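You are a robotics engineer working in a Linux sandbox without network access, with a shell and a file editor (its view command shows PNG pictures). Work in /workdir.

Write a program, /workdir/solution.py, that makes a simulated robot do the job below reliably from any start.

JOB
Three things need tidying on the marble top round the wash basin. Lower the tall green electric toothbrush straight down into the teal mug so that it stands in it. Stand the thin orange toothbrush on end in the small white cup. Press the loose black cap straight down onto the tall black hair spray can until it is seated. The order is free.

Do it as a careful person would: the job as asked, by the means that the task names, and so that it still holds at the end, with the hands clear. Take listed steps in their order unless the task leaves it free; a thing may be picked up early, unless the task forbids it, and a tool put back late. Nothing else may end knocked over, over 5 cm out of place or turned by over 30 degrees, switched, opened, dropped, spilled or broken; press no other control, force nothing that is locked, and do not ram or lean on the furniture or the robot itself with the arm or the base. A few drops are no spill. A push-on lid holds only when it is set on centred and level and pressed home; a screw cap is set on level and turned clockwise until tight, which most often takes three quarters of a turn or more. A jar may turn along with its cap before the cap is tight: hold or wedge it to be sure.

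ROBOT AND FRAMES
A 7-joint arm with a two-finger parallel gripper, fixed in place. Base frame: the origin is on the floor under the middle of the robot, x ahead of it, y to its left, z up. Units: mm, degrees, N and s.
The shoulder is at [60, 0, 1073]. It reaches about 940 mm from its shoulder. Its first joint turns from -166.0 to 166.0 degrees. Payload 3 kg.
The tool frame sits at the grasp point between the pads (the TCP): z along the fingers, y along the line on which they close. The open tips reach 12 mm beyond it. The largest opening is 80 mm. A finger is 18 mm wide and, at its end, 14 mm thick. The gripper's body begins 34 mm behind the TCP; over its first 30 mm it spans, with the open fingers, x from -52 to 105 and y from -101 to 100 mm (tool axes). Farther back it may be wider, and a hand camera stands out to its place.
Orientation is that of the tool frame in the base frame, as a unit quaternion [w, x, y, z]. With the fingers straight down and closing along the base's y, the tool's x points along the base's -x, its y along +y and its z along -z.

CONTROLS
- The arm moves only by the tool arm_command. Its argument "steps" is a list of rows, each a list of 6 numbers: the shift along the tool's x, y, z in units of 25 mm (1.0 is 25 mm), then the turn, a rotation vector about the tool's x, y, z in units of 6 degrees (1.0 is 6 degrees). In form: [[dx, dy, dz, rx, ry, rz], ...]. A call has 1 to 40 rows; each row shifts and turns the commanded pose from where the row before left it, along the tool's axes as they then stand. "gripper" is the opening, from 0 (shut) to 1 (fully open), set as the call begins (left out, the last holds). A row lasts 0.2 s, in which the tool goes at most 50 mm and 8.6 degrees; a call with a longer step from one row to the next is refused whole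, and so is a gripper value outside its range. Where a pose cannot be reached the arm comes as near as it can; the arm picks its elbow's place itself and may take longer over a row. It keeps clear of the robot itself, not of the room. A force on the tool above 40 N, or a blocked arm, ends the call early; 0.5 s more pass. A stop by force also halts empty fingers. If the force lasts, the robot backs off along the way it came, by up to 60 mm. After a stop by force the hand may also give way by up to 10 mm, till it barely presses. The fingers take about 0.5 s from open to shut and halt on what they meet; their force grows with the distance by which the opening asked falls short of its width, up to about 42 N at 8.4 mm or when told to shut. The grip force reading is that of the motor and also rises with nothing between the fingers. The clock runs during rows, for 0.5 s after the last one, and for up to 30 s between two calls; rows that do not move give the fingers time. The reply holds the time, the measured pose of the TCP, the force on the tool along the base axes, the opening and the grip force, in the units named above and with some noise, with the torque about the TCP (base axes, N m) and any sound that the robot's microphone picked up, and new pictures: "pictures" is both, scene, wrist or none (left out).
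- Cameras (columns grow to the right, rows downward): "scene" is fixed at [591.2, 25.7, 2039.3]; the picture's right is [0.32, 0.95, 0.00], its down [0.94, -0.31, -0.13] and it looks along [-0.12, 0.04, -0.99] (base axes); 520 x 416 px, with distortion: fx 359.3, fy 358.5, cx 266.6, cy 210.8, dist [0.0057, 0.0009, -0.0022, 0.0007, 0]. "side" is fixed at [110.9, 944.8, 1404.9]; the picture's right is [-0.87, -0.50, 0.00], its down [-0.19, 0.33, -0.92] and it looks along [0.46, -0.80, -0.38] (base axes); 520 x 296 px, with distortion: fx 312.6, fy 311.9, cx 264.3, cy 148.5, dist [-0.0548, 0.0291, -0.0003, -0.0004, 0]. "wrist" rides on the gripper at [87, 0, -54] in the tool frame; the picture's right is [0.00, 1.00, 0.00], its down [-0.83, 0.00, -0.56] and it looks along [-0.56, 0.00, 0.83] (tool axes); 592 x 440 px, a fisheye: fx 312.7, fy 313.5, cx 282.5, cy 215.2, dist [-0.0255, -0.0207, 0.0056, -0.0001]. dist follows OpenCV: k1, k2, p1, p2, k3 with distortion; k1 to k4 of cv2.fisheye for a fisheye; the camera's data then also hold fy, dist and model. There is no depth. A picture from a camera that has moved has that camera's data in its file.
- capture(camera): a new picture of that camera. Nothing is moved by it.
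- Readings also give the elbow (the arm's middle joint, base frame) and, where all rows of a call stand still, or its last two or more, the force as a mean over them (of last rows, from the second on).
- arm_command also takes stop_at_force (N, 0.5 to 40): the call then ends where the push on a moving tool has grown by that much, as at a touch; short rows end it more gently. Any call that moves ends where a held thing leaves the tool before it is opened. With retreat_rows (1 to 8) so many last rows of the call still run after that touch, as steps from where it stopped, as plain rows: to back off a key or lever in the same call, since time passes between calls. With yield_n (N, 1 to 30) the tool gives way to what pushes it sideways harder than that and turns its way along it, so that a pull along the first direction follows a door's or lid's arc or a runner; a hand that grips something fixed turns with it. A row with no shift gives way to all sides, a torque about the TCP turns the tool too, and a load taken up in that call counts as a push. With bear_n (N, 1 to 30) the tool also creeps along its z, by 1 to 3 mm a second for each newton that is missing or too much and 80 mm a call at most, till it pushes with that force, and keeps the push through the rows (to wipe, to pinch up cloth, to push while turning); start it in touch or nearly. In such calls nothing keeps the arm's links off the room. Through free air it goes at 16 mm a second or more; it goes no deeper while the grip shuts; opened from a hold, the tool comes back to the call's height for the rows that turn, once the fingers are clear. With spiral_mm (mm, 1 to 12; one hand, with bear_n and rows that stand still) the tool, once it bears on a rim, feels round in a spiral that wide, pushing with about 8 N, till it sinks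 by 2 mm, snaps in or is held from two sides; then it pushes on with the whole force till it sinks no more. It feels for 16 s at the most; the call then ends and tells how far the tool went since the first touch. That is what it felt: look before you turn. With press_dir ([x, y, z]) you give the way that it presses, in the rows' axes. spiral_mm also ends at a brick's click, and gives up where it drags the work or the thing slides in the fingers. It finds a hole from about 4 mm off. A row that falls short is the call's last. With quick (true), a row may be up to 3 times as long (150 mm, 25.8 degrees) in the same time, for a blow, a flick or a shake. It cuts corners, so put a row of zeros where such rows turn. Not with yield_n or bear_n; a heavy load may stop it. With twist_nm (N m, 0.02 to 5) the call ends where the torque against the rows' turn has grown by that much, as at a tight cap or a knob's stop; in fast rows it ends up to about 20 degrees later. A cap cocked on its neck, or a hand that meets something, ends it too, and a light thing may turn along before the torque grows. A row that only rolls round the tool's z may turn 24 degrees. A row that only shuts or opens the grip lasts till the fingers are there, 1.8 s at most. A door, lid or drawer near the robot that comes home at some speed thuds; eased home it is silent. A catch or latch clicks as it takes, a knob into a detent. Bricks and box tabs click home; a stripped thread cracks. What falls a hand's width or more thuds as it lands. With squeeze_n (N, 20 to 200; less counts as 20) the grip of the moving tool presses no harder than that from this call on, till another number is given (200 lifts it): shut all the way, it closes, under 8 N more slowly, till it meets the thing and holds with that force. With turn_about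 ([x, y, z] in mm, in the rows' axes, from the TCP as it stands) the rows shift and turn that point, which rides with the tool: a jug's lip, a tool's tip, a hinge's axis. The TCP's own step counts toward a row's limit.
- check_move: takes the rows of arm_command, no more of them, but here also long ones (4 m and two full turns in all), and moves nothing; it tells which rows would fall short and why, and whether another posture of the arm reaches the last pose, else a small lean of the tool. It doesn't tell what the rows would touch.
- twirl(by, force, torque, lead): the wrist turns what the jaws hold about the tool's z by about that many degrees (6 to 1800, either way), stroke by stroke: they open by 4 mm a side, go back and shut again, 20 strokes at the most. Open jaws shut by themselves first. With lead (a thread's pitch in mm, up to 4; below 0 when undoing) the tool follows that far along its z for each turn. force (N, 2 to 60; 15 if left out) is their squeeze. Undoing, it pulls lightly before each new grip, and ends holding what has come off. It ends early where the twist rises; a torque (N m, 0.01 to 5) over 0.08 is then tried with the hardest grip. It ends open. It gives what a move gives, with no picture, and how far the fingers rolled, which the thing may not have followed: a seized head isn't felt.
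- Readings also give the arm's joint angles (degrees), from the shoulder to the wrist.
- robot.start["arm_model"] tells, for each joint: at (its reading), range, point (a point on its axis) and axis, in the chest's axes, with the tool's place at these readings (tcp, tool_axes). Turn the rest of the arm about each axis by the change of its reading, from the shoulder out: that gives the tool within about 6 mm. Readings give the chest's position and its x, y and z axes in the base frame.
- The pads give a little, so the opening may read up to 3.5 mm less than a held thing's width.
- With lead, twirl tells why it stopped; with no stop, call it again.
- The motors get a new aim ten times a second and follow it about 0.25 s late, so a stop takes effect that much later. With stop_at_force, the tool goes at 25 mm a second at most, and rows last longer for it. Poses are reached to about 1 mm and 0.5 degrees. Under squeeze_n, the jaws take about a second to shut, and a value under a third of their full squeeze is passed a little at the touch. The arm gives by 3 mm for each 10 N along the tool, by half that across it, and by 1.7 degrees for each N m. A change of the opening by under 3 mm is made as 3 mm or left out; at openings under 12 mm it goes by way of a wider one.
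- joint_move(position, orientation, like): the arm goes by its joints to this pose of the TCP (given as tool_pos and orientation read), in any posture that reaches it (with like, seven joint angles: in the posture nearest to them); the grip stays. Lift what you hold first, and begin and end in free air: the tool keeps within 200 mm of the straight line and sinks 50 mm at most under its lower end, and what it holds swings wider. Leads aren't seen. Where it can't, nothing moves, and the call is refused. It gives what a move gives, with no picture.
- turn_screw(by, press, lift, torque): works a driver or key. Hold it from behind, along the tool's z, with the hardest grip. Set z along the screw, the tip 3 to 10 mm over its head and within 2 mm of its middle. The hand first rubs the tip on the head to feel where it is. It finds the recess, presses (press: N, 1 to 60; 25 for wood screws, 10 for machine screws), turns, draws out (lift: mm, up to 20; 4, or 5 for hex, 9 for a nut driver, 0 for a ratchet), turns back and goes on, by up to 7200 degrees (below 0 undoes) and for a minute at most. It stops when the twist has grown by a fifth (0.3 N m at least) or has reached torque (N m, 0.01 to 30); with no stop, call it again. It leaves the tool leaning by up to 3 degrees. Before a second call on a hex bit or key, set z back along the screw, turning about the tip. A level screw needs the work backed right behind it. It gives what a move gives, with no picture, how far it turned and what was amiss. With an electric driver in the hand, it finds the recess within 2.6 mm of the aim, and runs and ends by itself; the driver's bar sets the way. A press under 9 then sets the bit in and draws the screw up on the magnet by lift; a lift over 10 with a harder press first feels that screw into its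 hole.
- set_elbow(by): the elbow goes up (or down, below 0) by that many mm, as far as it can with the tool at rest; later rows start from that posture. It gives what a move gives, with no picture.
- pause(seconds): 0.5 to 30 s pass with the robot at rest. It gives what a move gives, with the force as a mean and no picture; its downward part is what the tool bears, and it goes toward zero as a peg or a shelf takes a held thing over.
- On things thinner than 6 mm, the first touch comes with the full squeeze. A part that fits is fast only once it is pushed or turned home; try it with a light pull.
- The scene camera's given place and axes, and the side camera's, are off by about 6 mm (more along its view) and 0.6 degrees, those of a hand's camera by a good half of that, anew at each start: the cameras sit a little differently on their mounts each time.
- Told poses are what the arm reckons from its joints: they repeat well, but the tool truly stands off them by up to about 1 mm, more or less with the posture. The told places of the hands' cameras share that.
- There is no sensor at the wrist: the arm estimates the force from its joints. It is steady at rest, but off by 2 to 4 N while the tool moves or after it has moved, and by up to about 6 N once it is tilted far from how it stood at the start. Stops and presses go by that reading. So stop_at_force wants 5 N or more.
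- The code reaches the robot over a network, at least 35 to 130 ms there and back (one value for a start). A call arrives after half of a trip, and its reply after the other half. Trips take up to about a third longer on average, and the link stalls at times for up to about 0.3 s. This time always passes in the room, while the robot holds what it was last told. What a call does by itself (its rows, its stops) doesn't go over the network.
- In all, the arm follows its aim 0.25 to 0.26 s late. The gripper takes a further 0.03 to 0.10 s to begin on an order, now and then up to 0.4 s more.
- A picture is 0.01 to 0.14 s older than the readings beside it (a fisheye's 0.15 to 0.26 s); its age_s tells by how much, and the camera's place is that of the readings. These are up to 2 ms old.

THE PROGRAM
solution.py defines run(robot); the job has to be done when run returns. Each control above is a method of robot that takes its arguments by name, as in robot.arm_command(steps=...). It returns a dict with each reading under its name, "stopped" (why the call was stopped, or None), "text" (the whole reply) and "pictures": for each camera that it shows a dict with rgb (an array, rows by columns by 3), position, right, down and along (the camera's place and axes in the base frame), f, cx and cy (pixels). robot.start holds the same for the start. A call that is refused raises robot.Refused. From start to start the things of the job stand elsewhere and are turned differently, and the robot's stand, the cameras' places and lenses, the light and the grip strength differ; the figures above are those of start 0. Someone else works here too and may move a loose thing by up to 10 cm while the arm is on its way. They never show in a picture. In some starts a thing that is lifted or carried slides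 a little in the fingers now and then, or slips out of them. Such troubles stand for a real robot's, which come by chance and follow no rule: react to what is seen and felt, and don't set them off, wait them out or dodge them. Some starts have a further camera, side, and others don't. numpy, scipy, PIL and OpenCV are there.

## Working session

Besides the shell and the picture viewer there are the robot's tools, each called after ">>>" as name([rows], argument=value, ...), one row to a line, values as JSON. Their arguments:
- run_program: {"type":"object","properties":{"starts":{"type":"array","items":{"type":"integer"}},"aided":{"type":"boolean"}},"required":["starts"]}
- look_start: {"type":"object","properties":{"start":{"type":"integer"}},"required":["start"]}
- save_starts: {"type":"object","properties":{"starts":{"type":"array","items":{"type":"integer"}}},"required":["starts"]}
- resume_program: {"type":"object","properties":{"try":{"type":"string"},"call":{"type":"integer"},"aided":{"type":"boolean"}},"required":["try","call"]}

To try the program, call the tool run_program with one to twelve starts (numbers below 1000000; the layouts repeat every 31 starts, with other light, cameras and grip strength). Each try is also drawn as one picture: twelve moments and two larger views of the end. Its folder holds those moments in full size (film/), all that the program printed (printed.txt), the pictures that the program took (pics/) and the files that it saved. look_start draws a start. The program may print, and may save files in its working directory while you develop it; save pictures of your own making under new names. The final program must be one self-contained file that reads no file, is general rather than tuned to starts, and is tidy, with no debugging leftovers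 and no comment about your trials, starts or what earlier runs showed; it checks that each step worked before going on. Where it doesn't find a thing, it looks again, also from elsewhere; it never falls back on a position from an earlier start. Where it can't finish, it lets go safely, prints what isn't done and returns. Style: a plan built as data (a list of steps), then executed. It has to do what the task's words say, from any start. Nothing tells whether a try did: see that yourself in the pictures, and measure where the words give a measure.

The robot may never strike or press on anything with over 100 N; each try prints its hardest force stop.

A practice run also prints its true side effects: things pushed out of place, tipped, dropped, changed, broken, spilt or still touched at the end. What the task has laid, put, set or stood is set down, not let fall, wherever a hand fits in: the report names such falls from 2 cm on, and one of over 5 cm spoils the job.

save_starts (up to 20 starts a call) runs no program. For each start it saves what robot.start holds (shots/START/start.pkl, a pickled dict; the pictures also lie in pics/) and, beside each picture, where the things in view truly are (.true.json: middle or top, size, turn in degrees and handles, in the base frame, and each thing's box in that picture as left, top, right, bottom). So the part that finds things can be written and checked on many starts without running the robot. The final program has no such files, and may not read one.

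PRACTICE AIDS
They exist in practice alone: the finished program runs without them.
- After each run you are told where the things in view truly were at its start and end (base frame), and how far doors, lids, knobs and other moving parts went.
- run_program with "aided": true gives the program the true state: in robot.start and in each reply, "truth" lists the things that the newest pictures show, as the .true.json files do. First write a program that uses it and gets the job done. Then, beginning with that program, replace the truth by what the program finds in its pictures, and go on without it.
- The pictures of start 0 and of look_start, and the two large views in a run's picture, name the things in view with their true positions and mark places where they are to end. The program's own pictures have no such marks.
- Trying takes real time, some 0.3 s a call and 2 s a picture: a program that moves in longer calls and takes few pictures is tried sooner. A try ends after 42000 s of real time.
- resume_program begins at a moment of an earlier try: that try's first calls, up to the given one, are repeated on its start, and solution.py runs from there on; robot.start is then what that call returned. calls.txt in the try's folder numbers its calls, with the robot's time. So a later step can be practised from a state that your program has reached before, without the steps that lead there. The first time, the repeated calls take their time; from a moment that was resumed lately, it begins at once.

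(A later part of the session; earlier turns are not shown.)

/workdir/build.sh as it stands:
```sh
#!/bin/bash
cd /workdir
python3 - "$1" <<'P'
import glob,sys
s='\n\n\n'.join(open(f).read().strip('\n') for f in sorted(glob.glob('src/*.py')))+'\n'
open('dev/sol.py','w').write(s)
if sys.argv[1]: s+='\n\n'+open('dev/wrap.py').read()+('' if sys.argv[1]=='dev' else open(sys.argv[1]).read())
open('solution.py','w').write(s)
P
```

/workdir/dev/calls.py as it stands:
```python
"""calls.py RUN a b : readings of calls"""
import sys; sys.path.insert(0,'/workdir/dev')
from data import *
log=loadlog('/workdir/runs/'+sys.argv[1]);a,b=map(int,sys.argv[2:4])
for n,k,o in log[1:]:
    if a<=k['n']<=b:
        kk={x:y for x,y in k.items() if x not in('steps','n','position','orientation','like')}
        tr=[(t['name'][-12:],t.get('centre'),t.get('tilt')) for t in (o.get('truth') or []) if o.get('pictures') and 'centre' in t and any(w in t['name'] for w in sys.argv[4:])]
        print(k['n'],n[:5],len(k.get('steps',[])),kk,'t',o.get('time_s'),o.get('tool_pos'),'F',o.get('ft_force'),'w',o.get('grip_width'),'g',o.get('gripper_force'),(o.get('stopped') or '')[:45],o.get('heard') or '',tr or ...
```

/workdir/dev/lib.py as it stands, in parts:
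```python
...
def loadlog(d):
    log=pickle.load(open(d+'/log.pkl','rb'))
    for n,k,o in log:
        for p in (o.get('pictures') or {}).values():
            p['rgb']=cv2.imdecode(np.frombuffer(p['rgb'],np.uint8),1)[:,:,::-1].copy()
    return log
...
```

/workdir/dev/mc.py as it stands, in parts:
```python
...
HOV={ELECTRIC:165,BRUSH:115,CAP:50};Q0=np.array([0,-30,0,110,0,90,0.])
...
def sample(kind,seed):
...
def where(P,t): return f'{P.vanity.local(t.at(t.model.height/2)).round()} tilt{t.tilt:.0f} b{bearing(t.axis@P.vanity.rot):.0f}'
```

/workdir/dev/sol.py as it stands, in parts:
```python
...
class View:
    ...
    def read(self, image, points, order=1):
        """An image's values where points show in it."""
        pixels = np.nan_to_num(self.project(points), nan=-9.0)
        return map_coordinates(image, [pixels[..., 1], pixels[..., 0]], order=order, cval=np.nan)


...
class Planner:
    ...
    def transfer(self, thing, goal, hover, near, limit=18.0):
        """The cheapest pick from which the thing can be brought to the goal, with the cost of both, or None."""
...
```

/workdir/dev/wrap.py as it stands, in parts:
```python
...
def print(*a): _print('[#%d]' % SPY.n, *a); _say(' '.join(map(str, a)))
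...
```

```bash
cd /workdir && cat dev/mc.py; export OMP_NUM_THREADS=1 OPENBLAS_NUM_THREADS=1; cat > tmp/z1.py <<'P'
import sys; sys.path.insert(0,'/workdir/dev')
from mc import *
for k in range(10):
    s,P,t,g=sample('moved',k);H=HOV[t.model];o=P.transfer(t,g,H,Q0)
    print(k,s,where(P,t),o and round(o.cost,1))
P
python3 tmp/z1.py; cp dev/sol.py tmp/sol_new.py; python3 - <<'P'
import glob
s='\n\n\n'.join(open(f).read().strip('\n') for f in sorted(glob.glob('/workdir/tmp/src_025/*.py')))+'\n'
open('/workdir/dev/sol.py','w').write(s)
P
python3 tmp/z1.py; cp tmp/sol_new.py dev/sol.py
```

```text
"""mc.py KIND N [seed]: planner coverage for random places. KIND: moved, brush, electric, cap (+ _basin)"""
import sys,time; sys.path.insert(0,'/workdir/dev')
from data import *
import pickle,os
if os.path.exists('/workdir/tmp/layouts.pkl'): LAY=pickle.load(open('/workdir/tmp/layouts.pkl','rb'))
else:
    LAY={}
    for s in range(31):
        L=layout(s)
        if L and all(m in L[1] for m in NEEDED): LAY[s]=((*L[0].origin[:2],L[0].yaw),{m.name:(t.foot,t.axis) for m,t in L[1].items()})
    pickle.dump(LAY,open('/workdir/tmp/layouts.pkl','wb'))
BY={m.name:m for m in NEEDED+BYSTANDERS}
HOV={ELECTRIC:165,BRUSH:115,CAP:50};Q0=np.array([0,-30,0,110,0,90,0.])
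def goal_of(th,m): return Thing(m,th[SEATS[m][0]].at(SEATS[m][1]),UP)
def sample(kind,seed):
    r=np.random.default_rng(seed);s=int(r.choice(list(LAY)));van=Vanity(*LAY[s][0]);th={BY[k]:Thing(BY[k],*v) for k,v in LAY[s][1].items()}
    m={'moved':BRUSH,'brush':BRUSH,'electric':ELECTRIC,'cap':CAP}[kind.split('_')[0]]
    if m is not ELECTRIC: th[ELECTRIC]=goal_of(th,ELECTRIC)
    if m is CAP: th[BRUSH]=goal_of(th,BRUSH)
    P=Planner(Chain(lib.start(s)),van,th);sp=P.space(without=[m]);old=th[m];H=m.height
    for _ in range(3000):
        a=heading(r.uniform(0,360));up=m is CAP and r.random()<.6
        if kind=='moved': a=old.axis;c=old.at(H/2)+heading(r.uniform(0,360))*r.uniform(45,100)
        elif 'basin' in kind: c=van.world([17,0,0]+heading(r.uniform(0,360))*r.uniform(20+m.rest_height,120 if m is BRUSH else 55))
        else: c=old.at(H/2)+(goal_of(th,m).foot-old.at(H/2))*r.random()+heading(r.uniform(0,360))*r.uniform(0,130)
        rest=lambda p,h:np.append(p[:2],880+van.surface(van.local(p))+h)
        if up:
            f=rest(c,0);n=UP if 'basin' not in kind else unit(UP+.208*unit((van.world([17,0,0])-c)*[1,1,0]))
            t=Thing(m,f,n) if r.random()<.4 else Thing(m,f+H*n,-n)
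        else:
            f,e=rest(c-a*H/2,m.rest_height),rest(c+a*H/2,m.rest_height);t=Thing(m,f,unit(e-f))
        line=t.at(np.linspace(0,H,15));loc=van.local(line);rad=np.interp(np.linspace(0,H,15),[0,m.core,m.core+8,H],[m.rest_height]*2+[5 if m is ELECTRIC else m.rest_height]*2)
        if 'basin' in kind:
            if not up and ((loc[:,2]-van.surface(loc)-rad).min()<-2 or abs(t.tilt-90)>15): continue
        elif van.marble_margin(loc[3:-3]).min()<(8 if m is not CAP else 15) or ellipse_distance(loc[:,:2],RIM).min()<m.rest_height: continue
        if sp.clearance(np.column_stack([line,rad])[None])[0]<-3: continue
        th[m]=t;return s,P,t,goal_of(th,m)
    return sample(kind,seed+100000)
def desc(pick,th):
    h=th.seen_from(pick.pose)
    return f's{-h.foot@h.axis:.0f} t{angle_between(-h.axis,UP):.0f}{"A" if h.axis[0]>0 else "B"} w{pick.opening} c{pick.cost:.1f}'
def where(P,t): return f'{P.vanity.local(t.at(t.model.height/2)).round()} tilt{t.tilt:.0f} b{bearing(t.axis@P.vanity.rot):.0f}'
0 22 [219. 313.   5.] tilt90 b-47 None
1 12 [194. 365.   5.] tilt90 b-4 None
2 22 [195. 255.   5.] tilt90 b-47 None
3 21 [-48. 299.   5.] tilt90 b-3 3.1
4 19 [140. 359.   5.] tilt90 b8 None
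5 18 [ 51. 348.   5.] tilt90 b13 None
6 12 [ 89. 337.   5.] tilt90 b-4 None
7 26 [ 64. 347.   5.] tilt90 b180 None
8 19 [167. 377.   5.] tilt90 b8 None
9 11 [194. 310.   5.] tilt90 b163 None
0 22 [219. 313.   5.] tilt90 b-47 None
1 12 [194. 365.   5.] tilt90 b-4 None
2 22 [195. 255.   5.] tilt90 b-47 None
3 21 [-48. 299.   5.] tilt90 b-3 3.1
4 19 [140. 359.   5.] tilt90 b8 None
5 18 [ 51. 348.   5.] tilt90 b13 None
6 12 [ 89. 337.   5.] tilt90 b-4 None
7 26 [ 64. 347.   5.] tilt90 b180 None
8 19 [167. 377.   5.] tilt90 b8 None
9 11 [194. 310.   5.] tilt90 b163 None
```

```bash
cd /workdir && ./build.sh dev && cp -r src tmp/src_027 && python3 -c "import ast;ast.parse(open('solution.py').read())"
```

```text
(no output)
```

>>> run_program(starts=[51,52,53,54,55,56,57,58,59,60,61,62], aided=true)

```text
start 51: the program ran to its end; ended at 319 s after 172 calls; force stops 0; side effects: none; picture: runs/027_start51/film.png
truly, at the start (base frame, mm): electric toothbrush middle [509.0, 450.0, 989.0], turned -93.0 degrees; tooth mug top [730.0, 533.0, 884.0], turned 180.0 degrees; toothbrush middle [633.0, 470.0, 889.0], turned -173.0 degrees; rinsing cup top [630.0, 538.0, 884.0], turned -180.0 degrees; hair spray can middle [800.0, -197.0, 979.0], turned -135.0 degrees; electric toothbrush button middle [493.0, 451.0, 980.0], slid to -0.0 (shut 0.0, open 2.0); basin tap lever middle [716.0, 95.0, 957.0], turned to -0.0 degrees (shut 0.0, open 28.0)
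truly, at the end (base frame, mm): electric toothbrush middle [730.0, 535.0, 993.0], turned -143.0 degrees; tooth mug top [730.0, 533.0, 884.0], turned -180.0 degrees; toothbrush middle [619.0, 540.0, 974.0], turned -90.0 degrees; rinsing cup top [630.0, 538.0, 884.0], turned 180.0 degrees; hair spray can middle [800.0, -195.0, 979.0], turned -135.0 degrees; basin tap lever middle [716.0, 95.0, 957.0], turned to -0.0 degrees (shut 0.0, open 28.0); electric toothbrush button middle [720.0, 548.0, 984.0], slid to -0.0 (shut 0.0, open 2.0); rinsing cup middle [630.0, 538.0, 915.0], turned 180.0 degrees; tooth mug middle [730.0, 533.0, 928.0], turned -180.0 degrees; soap dispenser pump middle [789.0, -49.0, 1057.0], slid to -0.0 (shut 0.0, open 14.0)
truly, parts that move: electric toothbrush button slides from 0 (shut) to 2 (open) mm: -0 at the start, -0 to -0 on the way, -0 at the end; basin tap lever turns from 0 (shut) to 28 (open) degrees: -0 at the start, -0 to -0 on the way, -0 at the end; shower gel flip cap turns from 0 (shut) to 130 (open) degrees: -0 at the start, -0 to -0 on the way, -0 at the end; soap dispenser pump slides from 0 (shut) to 14 (open) mm: -0 at the start, -0 to -0 on the way, -0 at the end; shampoo flip cap turns from 0 (shut) to 130 (open) degrees: -0 at the start, -0 to -0 on the way, -0 at the end; shower wall-side door turns from 0 (shut) to 36 (open) degrees: 31 at the start, 31 to 31 on the way, 31 at the end; vanity first door turns from 0 (shut) to 88 (open) degrees: 0 at the start, 0 to 0 on the way, 0 at the end
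[#172] done: stand the electric toothbrush in the mug
[#172] done: stand the orange toothbrush in the cup
[#172] done: press the cap onto the spray can
cpu 36 s

start 52: the program ran to its end; ended at 318 s after 167 calls; force stops 0; side effects: none; picture: runs/027_start52/film.png
truly, at the start (base frame, mm): electric toothbrush middle [459.0, 508.0, 989.0], turned -55.0 degrees; tooth mug top [680.0, 533.0, 884.0], turned 180.0 degrees; toothbrush middle [526.0, 461.0, 889.0], turned -3.0 degrees; rinsing cup top [580.0, 538.0, 884.0], turned 180.0 degrees; hair spray can middle [701.0, -139.0, 979.0], turned -174.0 degrees; electric toothbrush button middle [446.0, 498.0, 980.0], slid to -0.0 (shut 0.0, open 2.0); rinsing cup middle [580.0, 538.0, 915.0], turned 180.0 degrees; basin tap lever middle [666.0, 145.0, 957.0], turned to -0.0 degrees (shut 0.0, open 28.0)
truly, at the end (base frame, mm): electric toothbrush middle [682.0, 532.0, 993.0], turned -93.0 degrees; tooth mug top [680.0, 533.0, 884.0], turned 180.0 degrees; toothbrush middle [568.0, 540.0, 974.0], turned 85.0 degrees; rinsing cup top [580.0, 538.0, 884.0], turned 180.0 degrees; hair spray can middle [701.0, -139.0, 979.0], turned -173.0 degrees; electric toothbrush button middle [666.0, 533.0, 984.0], slid to -0.0 (shut 0.0, open 2.0); rinsing cup middle [580.0, 538.0, 915.0], turned 180.0 degrees; basin tap lever middle [666.0, 145.0, 957.0], turned to -0.0 degrees (shut 0.0, open 28.0); tooth mug middle [680.0, 533.0, 928.0], turned 180.0 degrees
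truly, parts that move: electric toothbrush button slides from 0 (shut) to 2 (open) mm: -0 at the start, -0 to -0 on the way, -0 at the end; basin tap lever turns from 0 (shut) to 28 (open) degrees: -0 at the start, -0 to -0 on the way, -0 at the end; shower gel flip cap turns from 0 (shut) to 130 (open) degrees: -0 at the start, -0 to -0 on the way, -0 at the end; soap dispenser pump slides from 0 (shut) to 14 (open) mm: -0 at the start, -0 to -0 on the way, -0 at the end; shampoo flip cap turns from 0 (shut) to 130 (open) degrees: -0 at the start, -0 to -0 on the way, -0 at the end; shower wall-side door turns from 0 (shut) to 36 (open) degrees: 31 at the start, 31 to 31 on the way, 31 at the end; extractor fan switch turns from -7 (shut) to 7 (open) degrees: -7 at the start, -7 to -7 on the way, -7 at the end; water heater switch turns from -7 (shut) to 7 (open) degrees: -7 at the start, -7 to -7 on the way, -7 at the end
[#167] done: stand the electric toothbrush in the mug
[#167] done: stand the orange toothbrush in the cup
[#167] done: press the cap onto the spray can
cpu 30 s

start 53: the program ran to its end; ended at 320 s after 172 calls; force stops 0; side effects: none; picture: runs/027_start53/film.png
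truly, at the start (base frame, mm): electric toothbrush middle [486.0, 528.0, 989.0], turned 87.0 degrees; tooth mug top [680.0, 635.0, 884.0], turned 180.0 degrees; toothbrush middle [681.0, 506.0, 889.0], turned -47.0 degrees; rinsing cup top [580.0, 640.0, 884.0], turned 180.0 degrees; hair spray can middle [667.0, -82.0, 979.0], turned -90.0 degrees; shower gel flip cap middle [624.0, -190.0, 1068.0], turned to -0.0 degrees (shut 0.0, open 130.0); soap dispenser pump middle [739.0, 52.0, 1057.0], slid to -0.0 (shut 0.0, open 14.0); shower gel bottle middle [624.0, -190.0, 970.0], turned -168.0 degrees; shampoo flip cap middle [728.0, -162.0, 1038.0], turned to -0.0 degrees (shut 0.0, open 130.0); hair spray can cap middle [580.0, -90.0, 900.0], turned 180.0 degrees
truly, at the end (base frame, mm): electric toothbrush middle [679.0, 636.0, 993.0], turned 36.0 degrees; tooth mug top [680.0, 635.0, 884.0], turned 180.0 degrees; toothbrush middle [569.0, 641.0, 974.0], turned 90.0 degrees; rinsing cup top [580.0, 640.0, 884.0], turned 180.0 degrees; hair spray can middle [667.0, -82.0, 979.0], turned -90.0 degrees; basin tap lever middle [667.0, 195.0, 957.0], turned to -0.0 degrees (shut 0.0, open 28.0); electric toothbrush button middle [689.0, 623.0, 984.0], slid to -0.0 (shut 0.0, open 2.0); rinsing cup middle [580.0, 640.0, 915.0], turned 180.0 degrees; tooth mug middle [680.0, 635.0, 928.0], turned 180.0 degrees; soap dispenser pump middle [739.0, 52.0, 1057.0], slid to -0.0 (shut 0.0, open 14.0)
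truly, parts that move: shower gel flip cap turns from 0 (shut) to 130 (open) degrees: -0 at the start, -0 to -0 on the way, -0 at the end; soap dispenser pump slides from 0 (shut) to 14 (open) mm: -0 at the start, -0 to -0 on the way, -0 at the end; shampoo flip cap turns from 0 (shut) to 130 (open) degrees: -0 at the start, -0 to -0 on the way, -0 at the end; basin tap lever turns from 0 (shut) to 28 (open) degrees: -0 at the start, -0 to -0 on the way, -0 at the end; shower wall-side door turns from 0 (shut) to 36 (open) degrees: 31 at the start, 31 to 31 on the way, 31 at the end; electric toothbrush button slides from 0 (shut) to 2 (open) mm: -0 at the start, -0 to -0 on the way, -0 at the end; extractor fan switch turns from -7 (shut) to 7 (open) degrees: -7 at the start, -7 to -7 on the way, -7 at the end; water heater switch turns from -7 (shut) to 7 (open) degrees: -7 at the start, -7 to -7 on the way, -7 at the end
[#172] done: stand the electric toothbrush in the mug
[#172] done: stand the orange toothbrush in the cup
[#172] done: press the cap onto the spray can
cpu 34 s

start 54: the program ran to its end; ended at 385 s after 200 calls; force stops 0; side effects: none; picture: runs/027_start54/film.png
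truly, at the start (base frame, mm): electric toothbrush middle [557.0, 510.0, 989.0], turned 124.0 degrees; tooth mug top [730.0, 533.0, 884.0], turned 180.0 degrees; toothbrush middle [595.0, 605.0, 889.0], turned -174.0 degrees; rinsing cup top [630.0, 538.0, 884.0], turned 180.0 degrees; hair spray can middle [727.0, -145.0, 979.0], turned -94.0 degrees
truly, at the end (base frame, mm): electric toothbrush middle [731.0, 533.0, 993.0], turned 136.0 degrees; tooth mug top [730.0, 533.0, 884.0], turned 180.0 degrees; toothbrush middle [626.0, 543.0, 974.0], turned 0.0 degrees; rinsing cup top [632.0, 539.0, 884.0], turned 180.0 degrees; hair spray can middle [727.0, -145.0, 979.0], turned -94.0 degrees; rinsing cup middle [632.0, 539.0, 915.0], turned 180.0 degrees; basin tap lever middle [716.0, 145.0, 957.0], turned to -0.0 degrees (shut 0.0, open 28.0); tooth mug middle [730.0, 533.0, 928.0], turned 180.0 degrees
truly, parts that move: shower gel flip cap turns from 0 (shut) to 130 (open) degrees: -0 at the start, -0 to -0 on the way, -0 at the end; soap dispenser pump slides from 0 (shut) to 14 (open) mm: -0 at the start, -0 to -0 on the way, -0 at the end; shampoo flip cap turns from 0 (shut) to 130 (open) degrees: -0 at the start, -0 to -0 on the way, -0 at the end; basin tap lever turns from 0 (shut) to 28 (open) degrees: -0 at the start, -0 to -0 on the way, -0 at the end; shower wall-side door turns from 0 (shut) to 36 (open) degrees: 31 at the start, 31 to 31 on the way, 31 at the end; electric toothbrush button slides from 0 (shut) to 2 (open) mm: -0 at the start, -0 to -0 on the way, -0 at the end; vanity first door turns from 0 (shut) to 88 (open) degrees: 0 at the start, 0 to 0 on the way, 0 at the end
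[#60] stand the orange toothbrush in the cup: the orange toothbrush lies otherwise than it seemed
[#78] stand the orange toothbrush in the cup: the arm was stopped on its way (the held thing left the tool; the commanded pose is now the measured one)
[#79] stand the orange toothbrush in the cup: the orange toothbrush slipped out of the fingers
[#200] done: stand the electric toothbrush in the mug
[#200] done: stand the orange toothbrush in the cup
[#200] done: press the cap onto the spray can
cpu 39 s

start 55: the program ran to its end; ended at 271 s after 149 calls; force stops 0; side effects: none; picture: runs/027_start55/film.png
truly, at the start (base frame, mm): electric toothbrush middle [501.0, 554.0, 989.0], turned 49.0 degrees; tooth mug top [680.0, 537.0, 884.0], turned 180.0 degrees; toothbrush middle [464.0, 459.0, 889.0], turned -173.0 degrees; rinsing cup top [580.0, 542.0, 884.0], turned 180.0 degrees; hair spray can middle [663.0, -143.0, 979.0], turned -116.0 degrees; shower gel flip cap middle [624.0, -288.0, 1068.0], turned to -0.0 degrees (shut 0.0, open 130.0); soap dispenser pump middle [739.0, -45.0, 1057.0], slid to -0.0 (shut 0.0, open 14.0); shower gel bottle middle [624.0, -288.0, 970.0], turned -168.0 degrees; hair spray can cap middle [580.0, -188.0, 900.0], turned 180.0 degrees
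truly, at the end (base frame, mm): electric toothbrush middle [679.0, 535.0, 993.0], turned 23.0 degrees; toothbrush middle [569.0, 543.0, 974.0], turned -89.0 degrees; rinsing cup top [580.0, 542.0, 884.0], turned 180.0 degrees; hair spray can middle [661.0, -142.0, 979.0], turned -117.0 degrees; electric toothbrush button middle [686.0, 520.0, 984.0], slid to -0.0 (shut 0.0, open 2.0); rinsing cup middle [580.0, 542.0, 915.0], turned 180.0 degrees; basin tap lever middle [666.0, 145.0, 957.0], turned to -0.0 degrees (shut 0.0, open 28.0); tooth mug middle [680.0, 537.0, 928.0], turned -180.0 degrees
truly, parts that move: shower gel flip cap turns from 0 (shut) to 130 (open) degrees: -0 at the start, -0 to -0 on the way, -0 at the end; soap dispenser pump slides from 0 (shut) to 14 (open) mm: -0 at the start, -0 to -0 on the way, -0 at the end; shampoo flip cap turns from 0 (shut) to 130 (open) degrees: -0 at the start, -0 to -0 on the way, -0 at the end; basin tap lever turns from 0 (shut) to 28 (open) degrees: -0 at the start, -0 to -0 on the way, -0 at the end; shower wall-side door turns from 0 (shut) to 36 (open) degrees: 31 at the start, 31 to 31 on the way, 31 at the end; electric toothbrush button slides from 0 (shut) to 2 (open) mm: -0 at the start, -0 to -0 on the way, -0 at the end; vanity first door turns from 0 (shut) to 88 (open) degrees: 0 at the start, 0 to 0 on the way, 0 at the end; vanity second door turns from 0 (shut) to 88 (open) degrees: 0 at the start, 0 to 0 on the way, 0 at the end
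[#149] done: stand the electric toothbrush in the mug
[#149] done: stand the orange toothbrush in the cup
[#149] done: press the cap onto the spray can
cpu 25 s

start 56: the program ran to its end; ended at 485 s after 237 calls; force stops 3, the hardest at 63 N; side effects: none; picture: runs/027_start56/film.png
truly, at the start (base frame, mm): electric toothbrush middle [523.0, 529.0, 989.0], turned 102.0 degrees; tooth mug top [730.0, 477.0, 884.0], turned 180.0 degrees; toothbrush middle [630.0, 382.0, 889.0], turned -180.0 degrees; rinsing cup top [630.0, 482.0, 884.0], turned 180.0 degrees; hair spray can middle [742.0, -242.0, 979.0], turned -60.0 degrees
truly, at the end (base frame, mm): electric toothbrush middle [728.0, 479.0, 993.0], turned 61.0 degrees; toothbrush middle [632.0, 480.0, 974.0], turned -100.0 degrees; rinsing cup top [630.0, 482.0, 884.0], turned 180.0 degrees; hair spray can middle [742.0, -242.0, 979.0], turned -60.0 degrees; rinsing cup middle [630.0, 482.0, 915.0], turned 180.0 degrees; basin tap lever middle [716.0, 95.0, 957.0], turned to -0.0 degrees (shut 0.0, open 28.0); tooth mug middle [730.0, 477.0, 928.0], turned 180.0 degrees
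truly, parts that move: soap dispenser pump slides from 0 (shut) to 14 (open) mm: -0 at the start, -0 to -0 on the way, -0 at the end; shower gel flip cap turns from 0 (shut) to 130 (open) degrees: -0 at the start, -0 to -0 on the way, -0 at the end; shampoo flip cap turns from 0 (shut) to 130 (open) degrees: -0 at the start, -0 to -0 on the way, -0 at the end; basin tap lever turns from 0 (shut) to 28 (open) degrees: -0 at the start, -0 to -0 on the way, -0 at the end; shower wall-side door turns from 0 (shut) to 36 (open) degrees: 31 at the start, 31 to 31 on the way, 31 at the end; electric toothbrush button slides from 0 (shut) to 2 (open) mm: -0 at the start, -0 to -0 on the way, -0 at the end; vanity first door turns from 0 (shut) to 88 (open) degrees: 0 at the start, 0 to 0 on the way, 0 at the end; vanity second door turns from 0 (shut) to 88 (open) degrees: 0 at the start, 0 to 0 on the way, 0 at the end
[#101] stand the orange toothbrush in the cup: the arm was stopped on its way (the held thing left the tool; the commanded pose is now the measured one)
[#102] stand the orange toothbrush in the cup: the orange toothbrush slipped out of the fingers
[#118] stand the orange toothbrush in the cup: the arm was stopped on its way (the force on the tool passed its limit at 40 N (the readings are from after the stop); the commanded pose is now the measured one)
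[#120] stand the orange toothbrush in the cup: the arm was stopped on its way (the force on the tool passed its limit at 54 N (the readings are from after the stop); the commanded pose is now the measured one)
[#122] stand the orange toothbrush in the cup: the arm was stopped on its way (the force on the tool passed its limit at 63 N (the readings are from after the stop); the commanded pose is now the measured one)
[#126] stand the orange toothbrush in the cup: the orange toothbrush is no longer where it was
[#237] done: stand the electric toothbrush in the mug
[#237] done: stand the orange toothbrush in the cup
[#237] done: press the cap onto the spray can
cpu 99 s

start 57: the program ran to its end; ended at 327 s after 169 calls; force stops 0; side effects: none; picture: runs/027_start57/film.png
truly, at the start (base frame, mm): electric toothbrush middle [470.0, 459.0, 989.0], turned 57.0 degrees; tooth mug top [680.0, 489.0, 884.0], turned 180.0 degrees; toothbrush middle [580.0, 394.0, 889.0], turned -180.0 degrees; rinsing cup top [580.0, 494.0, 884.0], turned 180.0 degrees; hair spray can middle [660.0, -158.0, 979.0], turned -76.0 degrees
truly, at the end (base frame, mm): electric toothbrush middle [680.0, 489.0, 993.0], turned 19.0 degrees; toothbrush middle [569.0, 493.0, 974.0], turned -86.0 degrees; rinsing cup top [580.0, 494.0, 884.0], turned 180.0 degrees; hair spray can middle [659.0, -158.0, 979.0], turned -76.0 degrees; electric toothbrush button middle [686.0, 474.0, 984.0], slid to -0.0 (shut 0.0, open 2.0); rinsing cup middle [580.0, 494.0, 915.0], turned 180.0 degrees; basin tap lever middle [666.0, 95.0, 957.0], turned to -0.0 degrees (shut 0.0, open 28.0); tooth mug middle [680.0, 489.0, 928.0], turned -180.0 degrees
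truly, parts that move: shower gel flip cap turns from 0 (shut) to 130 (open) degrees: -0 at the start, -0 to -0 on the way, -0 at the end; soap dispenser pump slides from 0 (shut) to 14 (open) mm: -0 at the start, -0 to -0 on the way, -0 at the end; shampoo flip cap turns from 0 (shut) to 130 (open) degrees: -0 at the start, -0 to -0 on the way, -0 at the end; basin tap lever turns from 0 (shut) to 28 (open) degrees: -0 at the start, -0 to -0 on the way, -0 at the end; shower wall-side door turns from 0 (shut) to 36 (open) degrees: 31 at the start, 31 to 31 on the way, 31 at the end; electric toothbrush button slides from 0 (shut) to 2 (open) mm: -0 at the start, -0 to -0 on the way, -0 at the end; vanity first door turns from 0 (shut) to 88 (open) degrees: 0 at the start, 0 to 0 on the way, 0 at the end
[#169] done: stand the electric toothbrush in the mug
[#169] done: stand the orange toothbrush in the cup
[#169] done: press the cap onto the spray can
cpu 34 s

start 58: the program ran to its end; ended at 383 s after 207 calls; force stops 0; side effects: none; picture: runs/027_start58/film.png
truly, at the start (base frame, mm): electric toothbrush middle [672.0, -57.0, 989.0], turned 87.0 degrees; toothbrush middle [763.0, -214.0, 889.0], turned 114.0 degrees; rinsing cup top [779.0, -41.0, 884.0], turned 135.0 degrees; hair spray can middle [380.0, -681.0, 979.0], turned -180.0 degrees
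truly, at the end (base frame, mm): electric toothbrush middle [846.0, -113.0, 993.0], turned 107.0 degrees; toothbrush middle [774.0, -33.0, 974.0], turned -50.0 degrees; rinsing cup top [779.0, -41.0, 884.0], turned 135.0 degrees; hair spray can middle [380.0, -681.0, 979.0], turned -180.0 degrees; basin tap lever middle [538.0, -404.0, 957.0], turned to -0.0 degrees (shut 0.0, open 28.0); rinsing cup middle [779.0, -41.0, 915.0], turned 135.0 degrees; tooth mug middle [846.0, -115.0, 928.0], turned 135.0 degrees
truly, parts that move: shower gel flip cap turns from 0 (shut) to 130 (open) degrees: -0 at the start, -0 to -0 on the way, -0 at the end; soap dispenser pump slides from 0 (shut) to 14 (open) mm: -0 at the start, -0 to -0 on the way, -0 at the end; shampoo flip cap turns from 0 (shut) to 130 (open) degrees: -0 at the start, -0 to -0 on the way, -0 at the end; basin tap lever turns from 0 (shut) to 28 (open) degrees: -0 at the start, -0 to -0 on the way, -0 at the end; shower wall-side door turns from 0 (shut) to 36 (open) degrees: 31 at the start, 31 to 31 on the way, 31 at the end; electric toothbrush button slides from 0 (shut) to 2 (open) mm: -0 at the start, -0 to -0 on the way, -0 at the end
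[#33] stand the electric toothbrush in the mug: the electric toothbrush has shifted in the fingers
[#207] done: stand the electric toothbrush in the mug
[#207] done: stand the orange toothbrush in the cup
[#207] done: press the cap onto the spray can
cpu 39 s

start 59: the program ran to its end; ended at 338 s after 175 calls; force stops 0; side effects: none; picture: runs/027_start59/film.png
truly, at the start (base frame, mm): electric toothbrush middle [688.0, 648.0, 989.0], turned -110.0 degrees; tooth mug top [730.0, 576.0, 884.0], turned 180.0 degrees; toothbrush middle [598.0, 497.0, 889.0], turned -9.0 degrees; rinsing cup top [630.0, 581.0, 884.0], turned 180.0 degrees; hair spray can middle [676.0, -53.0, 979.0], turned -82.0 degrees
truly, at the end (base frame, mm): electric toothbrush middle [730.0, 574.0, 993.0], turned -113.0 degrees; tooth mug top [730.0, 576.0, 884.0], turned 180.0 degrees; toothbrush middle [618.0, 583.0, 974.0], turned 170.0 degrees; rinsing cup top [630.0, 581.0, 884.0], turned 180.0 degrees; hair spray can middle [674.0, -54.0, 979.0], turned -82.0 degrees; electric toothbrush button middle [715.0, 581.0, 984.0], slid to -0.0 (shut 0.0, open 2.0); rinsing cup middle [630.0, 581.0, 915.0], turned 180.0 degrees; basin tap lever middle [717.0, 195.0, 957.0], turned to -0.0 degrees (shut 0.0, open 28.0); tooth mug middle [730.0, 576.0, 928.0], turned 180.0 degrees
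truly, parts that move: soap dispenser pump slides from 0 (shut) to 14 (open) mm: -0 at the start, -0 to -0 on the way, -0 at the end; shower gel flip cap turns from 0 (shut) to 130 (open) degrees: -0 at the start, -0 to -0 on the way, -0 at the end; shampoo flip cap turns from 0 (shut) to 130 (open) degrees: -0 at the start, -0 to -0 on the way, -0 at the end; basin tap lever turns from 0 (shut) to 28 (open) degrees: -0 at the start, -0 to -0 on the way, -0 at the end; shower wall-side door turns from 0 (shut) to 36 (open) degrees: 31 at the start, 31 to 31 on the way, 31 at the end; electric toothbrush button slides from 0 (shut) to 2 (open) mm: -0 at the start, -0 to -0 on the way, -0 at the end; vanity first door turns from 0 (shut) to 88 (open) degrees: 0 at the start, 0 to 0 on the way, 0 at the end; vanity second door turns from 0 (shut) to 88 (open) degrees: 0 at the start, 0 to 0 on the way, 0 at the end
[#175] done: stand the electric toothbrush in the mug
[#175] done: stand the orange toothbrush in the cup
[#175] done: press the cap onto the spray can
cpu 36 s

start 60: the program ran to its end; ended at 409 s after 217 calls; force stops 0; side effects: none; picture: runs/027_start60/film.png
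truly, at the start (base frame, mm): electric toothbrush middle [602.0, 611.0, 989.0], turned 106.0 degrees; tooth mug top [730.0, 522.0, 884.0], turned 180.0 degrees; toothbrush middle [630.0, 428.0, 889.0], turned 180.0 degrees; rinsing cup top [630.0, 527.0, 884.0], turned 180.0 degrees; hair spray can middle [702.0, -128.0, 979.0], turned -78.0 degrees; basin tap lever middle [716.0, 145.0, 957.0], turned to -0.0 degrees (shut 0.0, open 28.0); soap dispenser pump middle [789.0, -60.0, 1057.0], slid to -0.0 (shut 0.0, open 14.0)
truly, at the end (base frame, mm): electric toothbrush middle [732.0, 522.0, 993.0], turned 94.0 degrees; toothbrush middle [623.0, 518.0, 974.0], turned 52.0 degrees; rinsing cup top [630.0, 527.0, 884.0], turned -180.0 degrees; hair spray can middle [702.0, -129.0, 979.0], turned -77.0 degrees; rinsing cup middle [630.0, 527.0, 915.0], turned -180.0 degrees; basin tap lever middle [716.0, 145.0, 957.0], turned to -0.0 degrees (shut 0.0, open 28.0); tooth mug middle [730.0, 522.0, 928.0], turned 180.0 degrees
truly, parts that move: basin tap lever turns from 0 (shut) to 28 (open) degrees: -0 at the start, -0 to -0 on the way, -0 at the end; soap dispenser pump slides from 0 (shut) to 14 (open) mm: -0 at the start, -0 to -0 on the way, -0 at the end; shower gel flip cap turns from 0 (shut) to 130 (open) degrees: -0 at the start, -0 to -0 on the way, -0 at the end; shampoo flip cap turns from 0 (shut) to 130 (open) degrees: -0 at the start, -0 to -0 on the way, -0 at the end; shower wall-side door turns from 0 (shut) to 36 (open) degrees: 31 at the start, 31 to 31 on the way, 31 at the end; electric toothbrush button slides from 0 (shut) to 2 (open) mm: -0 at the start, -0 to -0 on the way, -0 at the end; vanity first door turns from 0 (shut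) to 88 (open) degrees: 0 at the start, 0 to 0 on the way, 0 at the end; vanity second door turns from 0 (shut) to 88 (open) degrees: 0 at the start, 0 to 0 on the way, 0 at the end
[#217] done: stand the electric toothbrush in the mug
[#217] done: stand the orange toothbrush in the cup
[#217] done: press the cap onto the spray can
cpu 36 s

start 61: the program ran to its end; ended at 427 s after 233 calls; force stops 0; side effects: none; picture: runs/027_start61/film.png
truly, at the start (base frame, mm): electric toothbrush middle [490.0, 628.0, 989.0], turned -172.0 degrees; tooth mug top [680.0, 527.0, 884.0], turned 180.0 degrees; toothbrush middle [580.0, 432.0, 889.0], turned -180.0 degrees; rinsing cup top [580.0, 532.0, 884.0], turned 180.0 degrees; hair spray can middle [661.0, -147.0, 979.0], turned 96.0 degrees; shower gel flip cap middle [624.0, -298.0, 1068.0], turned to -0.0 degrees (shut 0.0, open 130.0); shampoo flip cap middle [728.0, -270.0, 1038.0], turned to -0.0 degrees (shut 0.0, open 130.0); soap dispenser pump middle [739.0, -55.0, 1057.0], slid to -0.0 (shut 0.0, open 14.0); shower gel bottle middle [624.0, -298.0, 970.0], turned -168.0 degrees; hair spray can cap middle [580.0, -198.0, 900.0], turned 180.0 degrees; shower wall-side door middle [560.0, -436.0, 1017.0], turned to 31.0 degrees (shut 0.0, open 36.0); shampoo bottle middle [728.0, -270.0, 955.0], turned -160.0 degrees; mini rose water bottle cap middle [765.0, -136.0, 957.0], turned -110.0 degrees; soap dispenser middle [748.0, -60.0, 956.0], turned -120.0 degrees; mini rose water bottle middle [765.0, -136.0, 920.0], turned -110.0 degrees; basin tap lever middle [666.0, 145.0, 957.0], turned to -0.0 degrees (shut 0.0, open 28.0)
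truly, at the end (base frame, mm): electric toothbrush middle [678.0, 526.0, 993.0], turned 165.0 degrees; tooth mug top [680.0, 527.0, 884.0], turned -180.0 degrees; toothbrush middle [568.0, 532.0, 974.0], turned -101.0 degrees; rinsing cup top [580.0, 532.0, 884.0], turned 180.0 degrees; hair spray can middle [661.0, -147.0, 979.0], turned 96.0 degrees; rinsing cup middle [580.0, 532.0, 915.0], turned 180.0 degrees; electric toothbrush button middle [682.0, 542.0, 984.0], slid to -0.0 (shut 0.0, open 2.0); basin tap lever middle [666.0, 145.0, 957.0], turned to -0.0 degrees (shut 0.0, open 28.0); tooth mug middle [680.0, 527.0, 928.0], turned -180.0 degrees
truly, parts that move: shower gel flip cap turns from 0 (shut) to 130 (open) degrees: -0 at the start, -0 to -0 on the way, -0 at the end; shampoo flip cap turns from 0 (shut) to 130 (open) degrees: -0 at the start, -0 to -0 on the way, -0 at the end; soap dispenser pump slides from 0 (shut) to 14 (open) mm: -0 at the start, -0 to -0 on the way, -0 at the end; shower wall-side door turns from 0 (shut) to 36 (open) degrees: 31 at the start, 31 to 31 on the way, 31 at the end; basin tap lever turns from 0 (shut) to 28 (open) degrees: -0 at the start, -0 to -0 on the way, -0 at the end; electric toothbrush button slides from 0 (shut) to 2 (open) mm: -0 at the start, -0 to -0 on the way, -0 at the end; vanity first door turns from 0 (shut) to 88 (open) degrees: 0 at the start, 0 to 0 on the way, 0 at the end; vanity second door turns from 0 (shut) to 88 (open) degrees: 0 at the start, 0 to 0 on the way, 0 at the end
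[#30] stand the electric toothbrush in the mug: the electric toothbrush has shifted in the fingers
[#233] done: stand the electric toothbrush in the mug
[#233] done: stand the orange toothbrush in the cup
[#233] done: press the cap onto the spray can
cpu 37 s

start 62: the program ran to its end; ended at 317 s after 175 calls; force stops 0; side effects: none; picture: runs/027_start62/film.png
truly, at the start (base frame, mm): electric toothbrush middle [458.0, 577.0, 989.0], turned 78.0 degrees; tooth mug top [680.0, 482.0, 884.0], turned 180.0 degrees; toothbrush middle [470.0, 420.0, 889.0], turned -8.0 degrees; rinsing cup top [580.0, 487.0, 884.0], turned 180.0 degrees; hair spray can middle [723.0, -241.0, 979.0], turned 90.0 degrees; shower gel flip cap middle [624.0, -343.0, 1068.0], turned to -0.0 degrees (shut 0.0, open 130.0); soap dispenser pump middle [739.0, -100.0, 1057.0], slid to -0.0 (shut 0.0, open 14.0)
truly, at the end (base frame, mm): electric toothbrush middle [681.0, 484.0, 993.0], turned 38.0 degrees; tooth mug top [680.0, 482.0, 884.0], turned -180.0 degrees; toothbrush middle [570.0, 489.0, 974.0], turned 170.0 degrees; hair spray can middle [721.0, -240.0, 979.0], turned 90.0 degrees; electric toothbrush button middle [691.0, 471.0, 984.0], slid to -0.0 (shut 0.0, open 2.0); rinsing cup middle [580.0, 487.0, 915.0], turned 180.0 degrees; basin tap lever middle [666.0, 95.0, 957.0], turned to -0.0 degrees (shut 0.0, open 28.0); tooth mug middle [680.0, 482.0, 928.0], turned -180.0 degrees
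truly, parts that move: shower gel flip cap turns from 0 (shut) to 130 (open) degrees: -0 at the start, -0 to -0 on the way, -0 at the end; soap dispenser pump slides from 0 (shut) to 14 (open) mm: -0 at the start, -0 to -0 on the way, -0 at the end; shampoo flip cap turns from 0 (shut) to 130 (open) degrees: -0 at the start, -0 to -0 on the way, -0 at the end; basin tap lever turns from 0 (shut) to 28 (open) degrees: -0 at the start, -0 to -0 on the way, -0 at the end; shower wall-side door turns from 0 (shut) to 36 (open) degrees: 31 at the start, 31 to 31 on the way, 31 at the end; electric toothbrush button slides from 0 (shut) to 2 (open) mm: -0 at the start, -0 to -0 on the way, -0 at the end; vanity first door turns from 0 (shut) to 88 (open) degrees: 0 at the start, 0 to 0 on the way, 0 at the end; vanity second door turns from 0 (shut) to 88 (open) degrees: 0 at the start, 0 to 0 on the way, 0 at the end
[#30] stand the electric toothbrush in the mug: the electric toothbrush has shifted in the fingers
[#175] done: stand the electric toothbrush in the mug
[#175] done: stand the orange toothbrush in the cup
[#175] done: press the cap onto the spray can
cpu 26 s
```

```bash
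cd /workdir; awk '{n=substr($1,2)+0} n>=95 && n<=165 || $1!~/^#/' runs/027_start56/trace.txt | cut -c1-200 | head -50; python3 dev/calls.py 027_start56 112 128; python3 - <<'P'
import sys; sys.path.insert(0,'/workdir/dev')
from data import *
log=loadlog('/workdir/runs/027_start56')
for n,k,o in log[1:]:
    if 113<=k['n']<=124: print(k['n'],n,np.round(k.get('like',[0])),np.round(k.get('position',[0])),'->',o['joint angles'],o['elbow'],o['moment'])
P
```

```text
#97 held s=108.1 slant=69.7 w=12.2 lost=0.00/2604 toothbrush c=[577.2 428.3 954.6] tilt=90 b=-180 ERR=[-2.8  1.3 -3.4] truetilt=0
#101 joint_move stop=the held thing left the tool; the commanded pose is now the measured one heard=None F=[0.0, 1.7, 1.0] at [542.8, 409.5, 1112.5] w=0.0
stand the orange toothbrush in the cup: the arm was stopped on its way (the held thing left the tool; the commanded pose is now the measured one)
stand the orange toothbrush in the cup: the orange toothbrush slipped out of the fingers
#115  search all score 0.86 mug c=[728.7 479.8 927.5] tilt=0 b=0 ERR=[-1.3  2.8 -0.5] truetilt=0
#115 seated electric toothbrush 1.06 toothbrush c=[724.7 480.  993.1] tilt=1 b=29 ERR=[-3.3  1.   0.1] truetilt=0
#115  search all score 0.84 cup c=[628.4 484.7 915. ] tilt=0 b=0 ERR=[-1.6  2.7  0. ] truetilt=None ERR=[-1.6  2.7  0. ] truetilt=0
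#115  search all score 0.71 toothbrush c=[607.  478.6 885. ] tilt=90 b=53 ERR=[ 55.   70.6 -85. ] truetilt=90
#115 transfer orange toothbrush None
#115 restage (array([-139.,  251.,    8.]), array([0.7, 0.7, 0. ]))
#115 drag [-130.  -52.    0.]
#118 joint_move stop=the force on the tool passed its limit at 40 N (the readings are from after the stop); the commanded pose is n heard=None F=[-0.7, 1.8, 3.1] at [581.2, 429.8, 1037.3] w=0.0
stand the orange toothbrush in the cup: the arm was stopped on its way (the force on the tool passed its limit at 40 N (the readings are from after the stop); the commanded pose is now the measured on
#118 transfer orange toothbrush None
#118 restage (array([-139.,  251.,    8.]), array([0.7, 0.7, 0. ]))
#118 drag [-130.  -52.    0.]
#120 joint_move stop=the force on the tool passed its limit at 54 N (the readings are from after the stop); the commanded pose is n heard=None F=[0.1, 1.2, 3.5] at [586.1, 450.2, 1034.4] w=0.0
stand the orange toothbrush in the cup: the arm was stopped on its way (the force on the tool passed its limit at 54 N (the readings are from after the stop); the commanded pose is now the measured on
#120 transfer orange toothbrush None
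#120 restage (array([-139.,  251.,    8.]), array([0.7, 0.7, 0. ]))
#120 drag [-130.  -52.    0.]
#122 joint_move stop=the force on the tool passed its limit at 63 N (the readings are from after the stop); the commanded pose is n heard=None F=[-1.6, -0.2, 1.2] at [588.0, 456.7, 1032.3] w=0.0
stand the orange toothbrush in the cup: the arm was stopped on its way (the force on the tool passed its limit at 63 N (the readings are from after the stop); the commanded pose is now the measured on
#122 transfer orange toothbrush None
#122 restage (array([-139.,  251.,    8.]), array([0.7, 0.7, 0. ]))
#122 drag [-130.  -52.    0.]
#125  search near score 0.87 toothbrush c=[523.7 515.  885. ] tilt=90 b=110 ERR=[-7.3 -1.  -1. ] truetilt=90
#125 follow False toothbrush c=[607.  478.6 885. ] tilt=90 b=53 ERR=[ 76.  -37.4  -1. ] truetilt=90 [-0.04  0.3 ]
stand the orange toothbrush in the cup: the orange toothbrush is no longer where it was
#141  search all score 0.86 toothbrush c=[525.1 518.6 885. ] tilt=90 b=110 ERR=[-5.9  2.6 -1. ] truetilt=90
#141 transfer orange toothbrush cost 5.5 w32
#141 drag None
#150 follow True toothbrush c=[524.7 518.7 885. ] tilt=90 b=110 ERR=[-6.3  2.7 -1. ] truetilt=90 [0.77 1.  ]
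#152 follow True toothbrush c=[524.9 517.9 885. ] tilt=90 b=110 ERR=[-6.1  1.9 -1. ] truetilt=90 [0.69 0.97]
#154 follow True toothbrush c=[524.2 519.1 885. ] tilt=90 b=110 ERR=[-6.8  3.1 -1. ] truetilt=90 [0.64 0.68]
#158 held s=107.8 slant=90.3 w=9.2 lost=0.00/4522 toothbrush c=[525.1 519.  955.2] tilt=90 b=110 ERR=[-5.9  3.  -0.8] truetilt=90
#162 held s=107.8 slant=90.3 w=9.2 lost=0.05/4522 toothbrush c=[ 718.5  392.2 1094.3] tilt=0 b=141 ERR=[-5.5  0.2  4.3] truetilt=90
#162 follow True cup c=[627.8 484.1 915. ] tilt=0 b=0 ERR=[-2.2  2.1  0. ] truetilt=None ERR=[-2.2  2.1  0. ] truetilt=0 [0.58 0.95]
#164 held s=107.8 slant=90.3 w=9.2 lost=0.04/4522 toothbrush c=[ 628.   485.  1089.2] tilt=0 b=140 ERR=[-5.   0.   4.2] truetilt=90
#164  search near score 0.24 cup c=[563.4 526.1 915. ] tilt=0 b=0 ERR=[-66.6  44.1   0. ] truetilt=None ERR=[-66.6  44.1   0. ] truetilt=0
#164 follow True cup c=[627.8 484.1 915. ] tilt=0 b=0 ERR=[-2.2  2.1  0. ] truetilt=None ERR=[-2.2  2.1  0. ] truetilt=0 [0. 0.]
done: stand the electric toothbrush in the mug
done: stand the orange toothbrush in the cup
done: press the cap onto the spray can
112 joint 0 {} t 218.3 [573.9, 298.7, 1229.0] F [-0.9, 1.1, 0.8] w 80.0 g 0.1   
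113 joint 0 {} t 220.0 [560.8, 289.8, 1210.3] F [-0.9, -0.2, 0.4] w 80.0 g 0.0   
114 joint 0 {} t 221.7 [533.7, 295.9, 1169.8] F [-0.3, 0.0, 1.3] w 80.0 g 0.0   
115 arm_c 2 {'pictures': 'wrist'} t 222.6 [533.8, 296.0, 1169.9] F [0.2, -0.1, 1.2] w 80.0 g 0.0   
116 arm_c 5 {'gripper': 0.0, 'squeeze_n': 200} t 239.6 [533.8, 296.0, 1169.9] F [0.1, -0.1, 1.1] w 0.0 g 26.2   
117 joint 0 {} t 241.7 [565.9, 379.3, 1147.0] F [-0.1, 1.7, 1.2] w 0.0 g 26.1   
118 joint 0 {} t 243.3 [581.2, 429.8, 1037.3] F [-0.7, 1.8, 3.1] w 0.0 g 0.1 the force on the tool passed its limit at 40   
119 arm_c 5 {'gripper': 0.0, 'squeeze_n': 200} t 259.0 [581.1, 429.7, 1037.4] F [-0.4, 1.4, 1.2] w 0.0 g 0.0   
120 joint 0 {} t 260.2 [586.1, 450.2, 1034.4] F [0.1, 1.2, 3.5] w 0.0 g 0.1 the force on the tool passed its limit at 54   
121 arm_c 5 {'gripper': 0.0, 'squeeze_n': 200} t 275.2 [585.8, 450.0, 1034.6] F [0.3, 1.5, 2.9] w 0.0 g 0.0   
122 joint 0 {} t 276.3 [588.0, 456.7, 1032.3] F [-1.6, -0.2, 1.2] w 0.0 g 0.2 the force on the tool passed its limit at 63   
123 arm_c 5 {'gripper': 0.0, 'squeeze_n': 200} t 291.9 [587.9, 457.9, 1032.1] F [0.3, 0.3, 0.6] w 0.0 g 0.1   
124 joint 0 {} t 292.8 [588.1, 453.0, 994.7] F [0.1, -0.6, 1.1] w 0.0 g 0.0   
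125 arm_c 2 {'pictures': 'wrist'} t 293.7 [588.1, 452.9, 994.7] F [0.1, -0.5, 1.4] w 0.0 g 0.0   
126 arm_c 2 {} t 295.1 [588.1, 452.9, 994.7] F [0.1, -0.4, 1.3] w 0.0 g 0.0   
127 joint 0 {} t 296.4 [587.8, 453.2, 1134.0] F [-0.7, -0.3, -0.1] w 0.0 g 0.0   
128 arm_c 5 {'gripper': 1.0} t 298.3 [587.7, 453.5, 1134.1] F [-0.2, 0.2, 0.7] w 80.0 g 0.0   
113 joint_move [  76.  -21.  -43.  128.  -19.   30. -144.] [ 561.  289. 1211.] -> [73.9, -20.4, -41.7, 128.6, -18.0, 29.1, -145.2] [98.0, -65.9, 1390.9] [-0.01, -0.03, -0.16]
114 joint_move [  87.  -29.  -55.  139.  -24.   17. -184.] [ 533.  296. 1170.] -> [88.0, -29.7, -56.5, 138.6, -26.1, 17.0, -182.6] [124.9, -119.1, 1370.1] [-0.11, 0.0, -0.32]
115 arm_command [0] [0] -> [87.9, -29.7, -56.4, 138.5, -26.0, 17.0, -182.4] [124.1, -119.0, 1370.0] [-0.1, 0.04, -0.29]
116 arm_command [0] [0] -> [87.9, -29.7, -56.4, 138.5, -26.0, 17.0, -182.4] [124.1, -119.0, 1370.0] [-0.12, 0.05, -0.31]
117 joint_move [  49.   -3.  -12.  124.  -26.   22. -172.] [ 565.  380. 1148.] -> [48.5, -2.5, -11.7, 124.0, -25.8, 22.2, -172.6] [117.1, 39.0, 1392.0] [-0.39, 0.15, -0.34]
118 joint_move [  10.   24.   32.  110.  -26.   27. -162.] [588. 453. 995.] -> [23.9, 14.2, 16.3, 115.0, -26.6, 25.8, -165.5] [191.1, 84.2, 1360.0] [-0.23, -0.01, -0.35]
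119 arm_command [0] [0] -> [24.0, 14.1, 16.1, 115.1, -26.7, 25.6, -165.3] [191.1, 84.2, 1360.0] [-0.18, -0.05, -0.32]
120 joint_move [  10.   24.   32.  110.  -26.   27. -162.] [588. 453. 995.] -> [14.0, 18.9, 28.3, 109.8, -24.3, 29.9, -164.9] [217.0, 78.9, 1348.0] [-0.11, 0.17, -0.25]
121 arm_command [0] [0] -> [14.0, 18.8, 28.2, 110.1, -24.5, 29.3, -164.8] [216.0, 79.0, 1349.0] [-0.13, 0.19, -0.21]
122 joint_move [  10.   24.   32.  110.  -26.   27. -162.] [588. 453. 995.] -> [10.4, 21.2, 32.6, 108.2, -24.1, 30.7, -164.3] [228.1, 76.2, 1343.1] [0.02, -0.27, -0.18]
123 arm_command [0] [0] -> [10.7, 21.0, 32.3, 108.4, -24.8, 30.2, -163.5] [227.0, 77.0, 1343.0] [-0.06, -0.17, -0.15]
124 joint_move [  10.   24.   32.  110.  -26.   27. -162.] [588. 453. 995.] -> [10.8, 24.1, 31.3, 109.6, -25.5, 27.4, -162.1] [242.0, 77.9, 1332.9] [-0.11, 0.03, -0.18]
```

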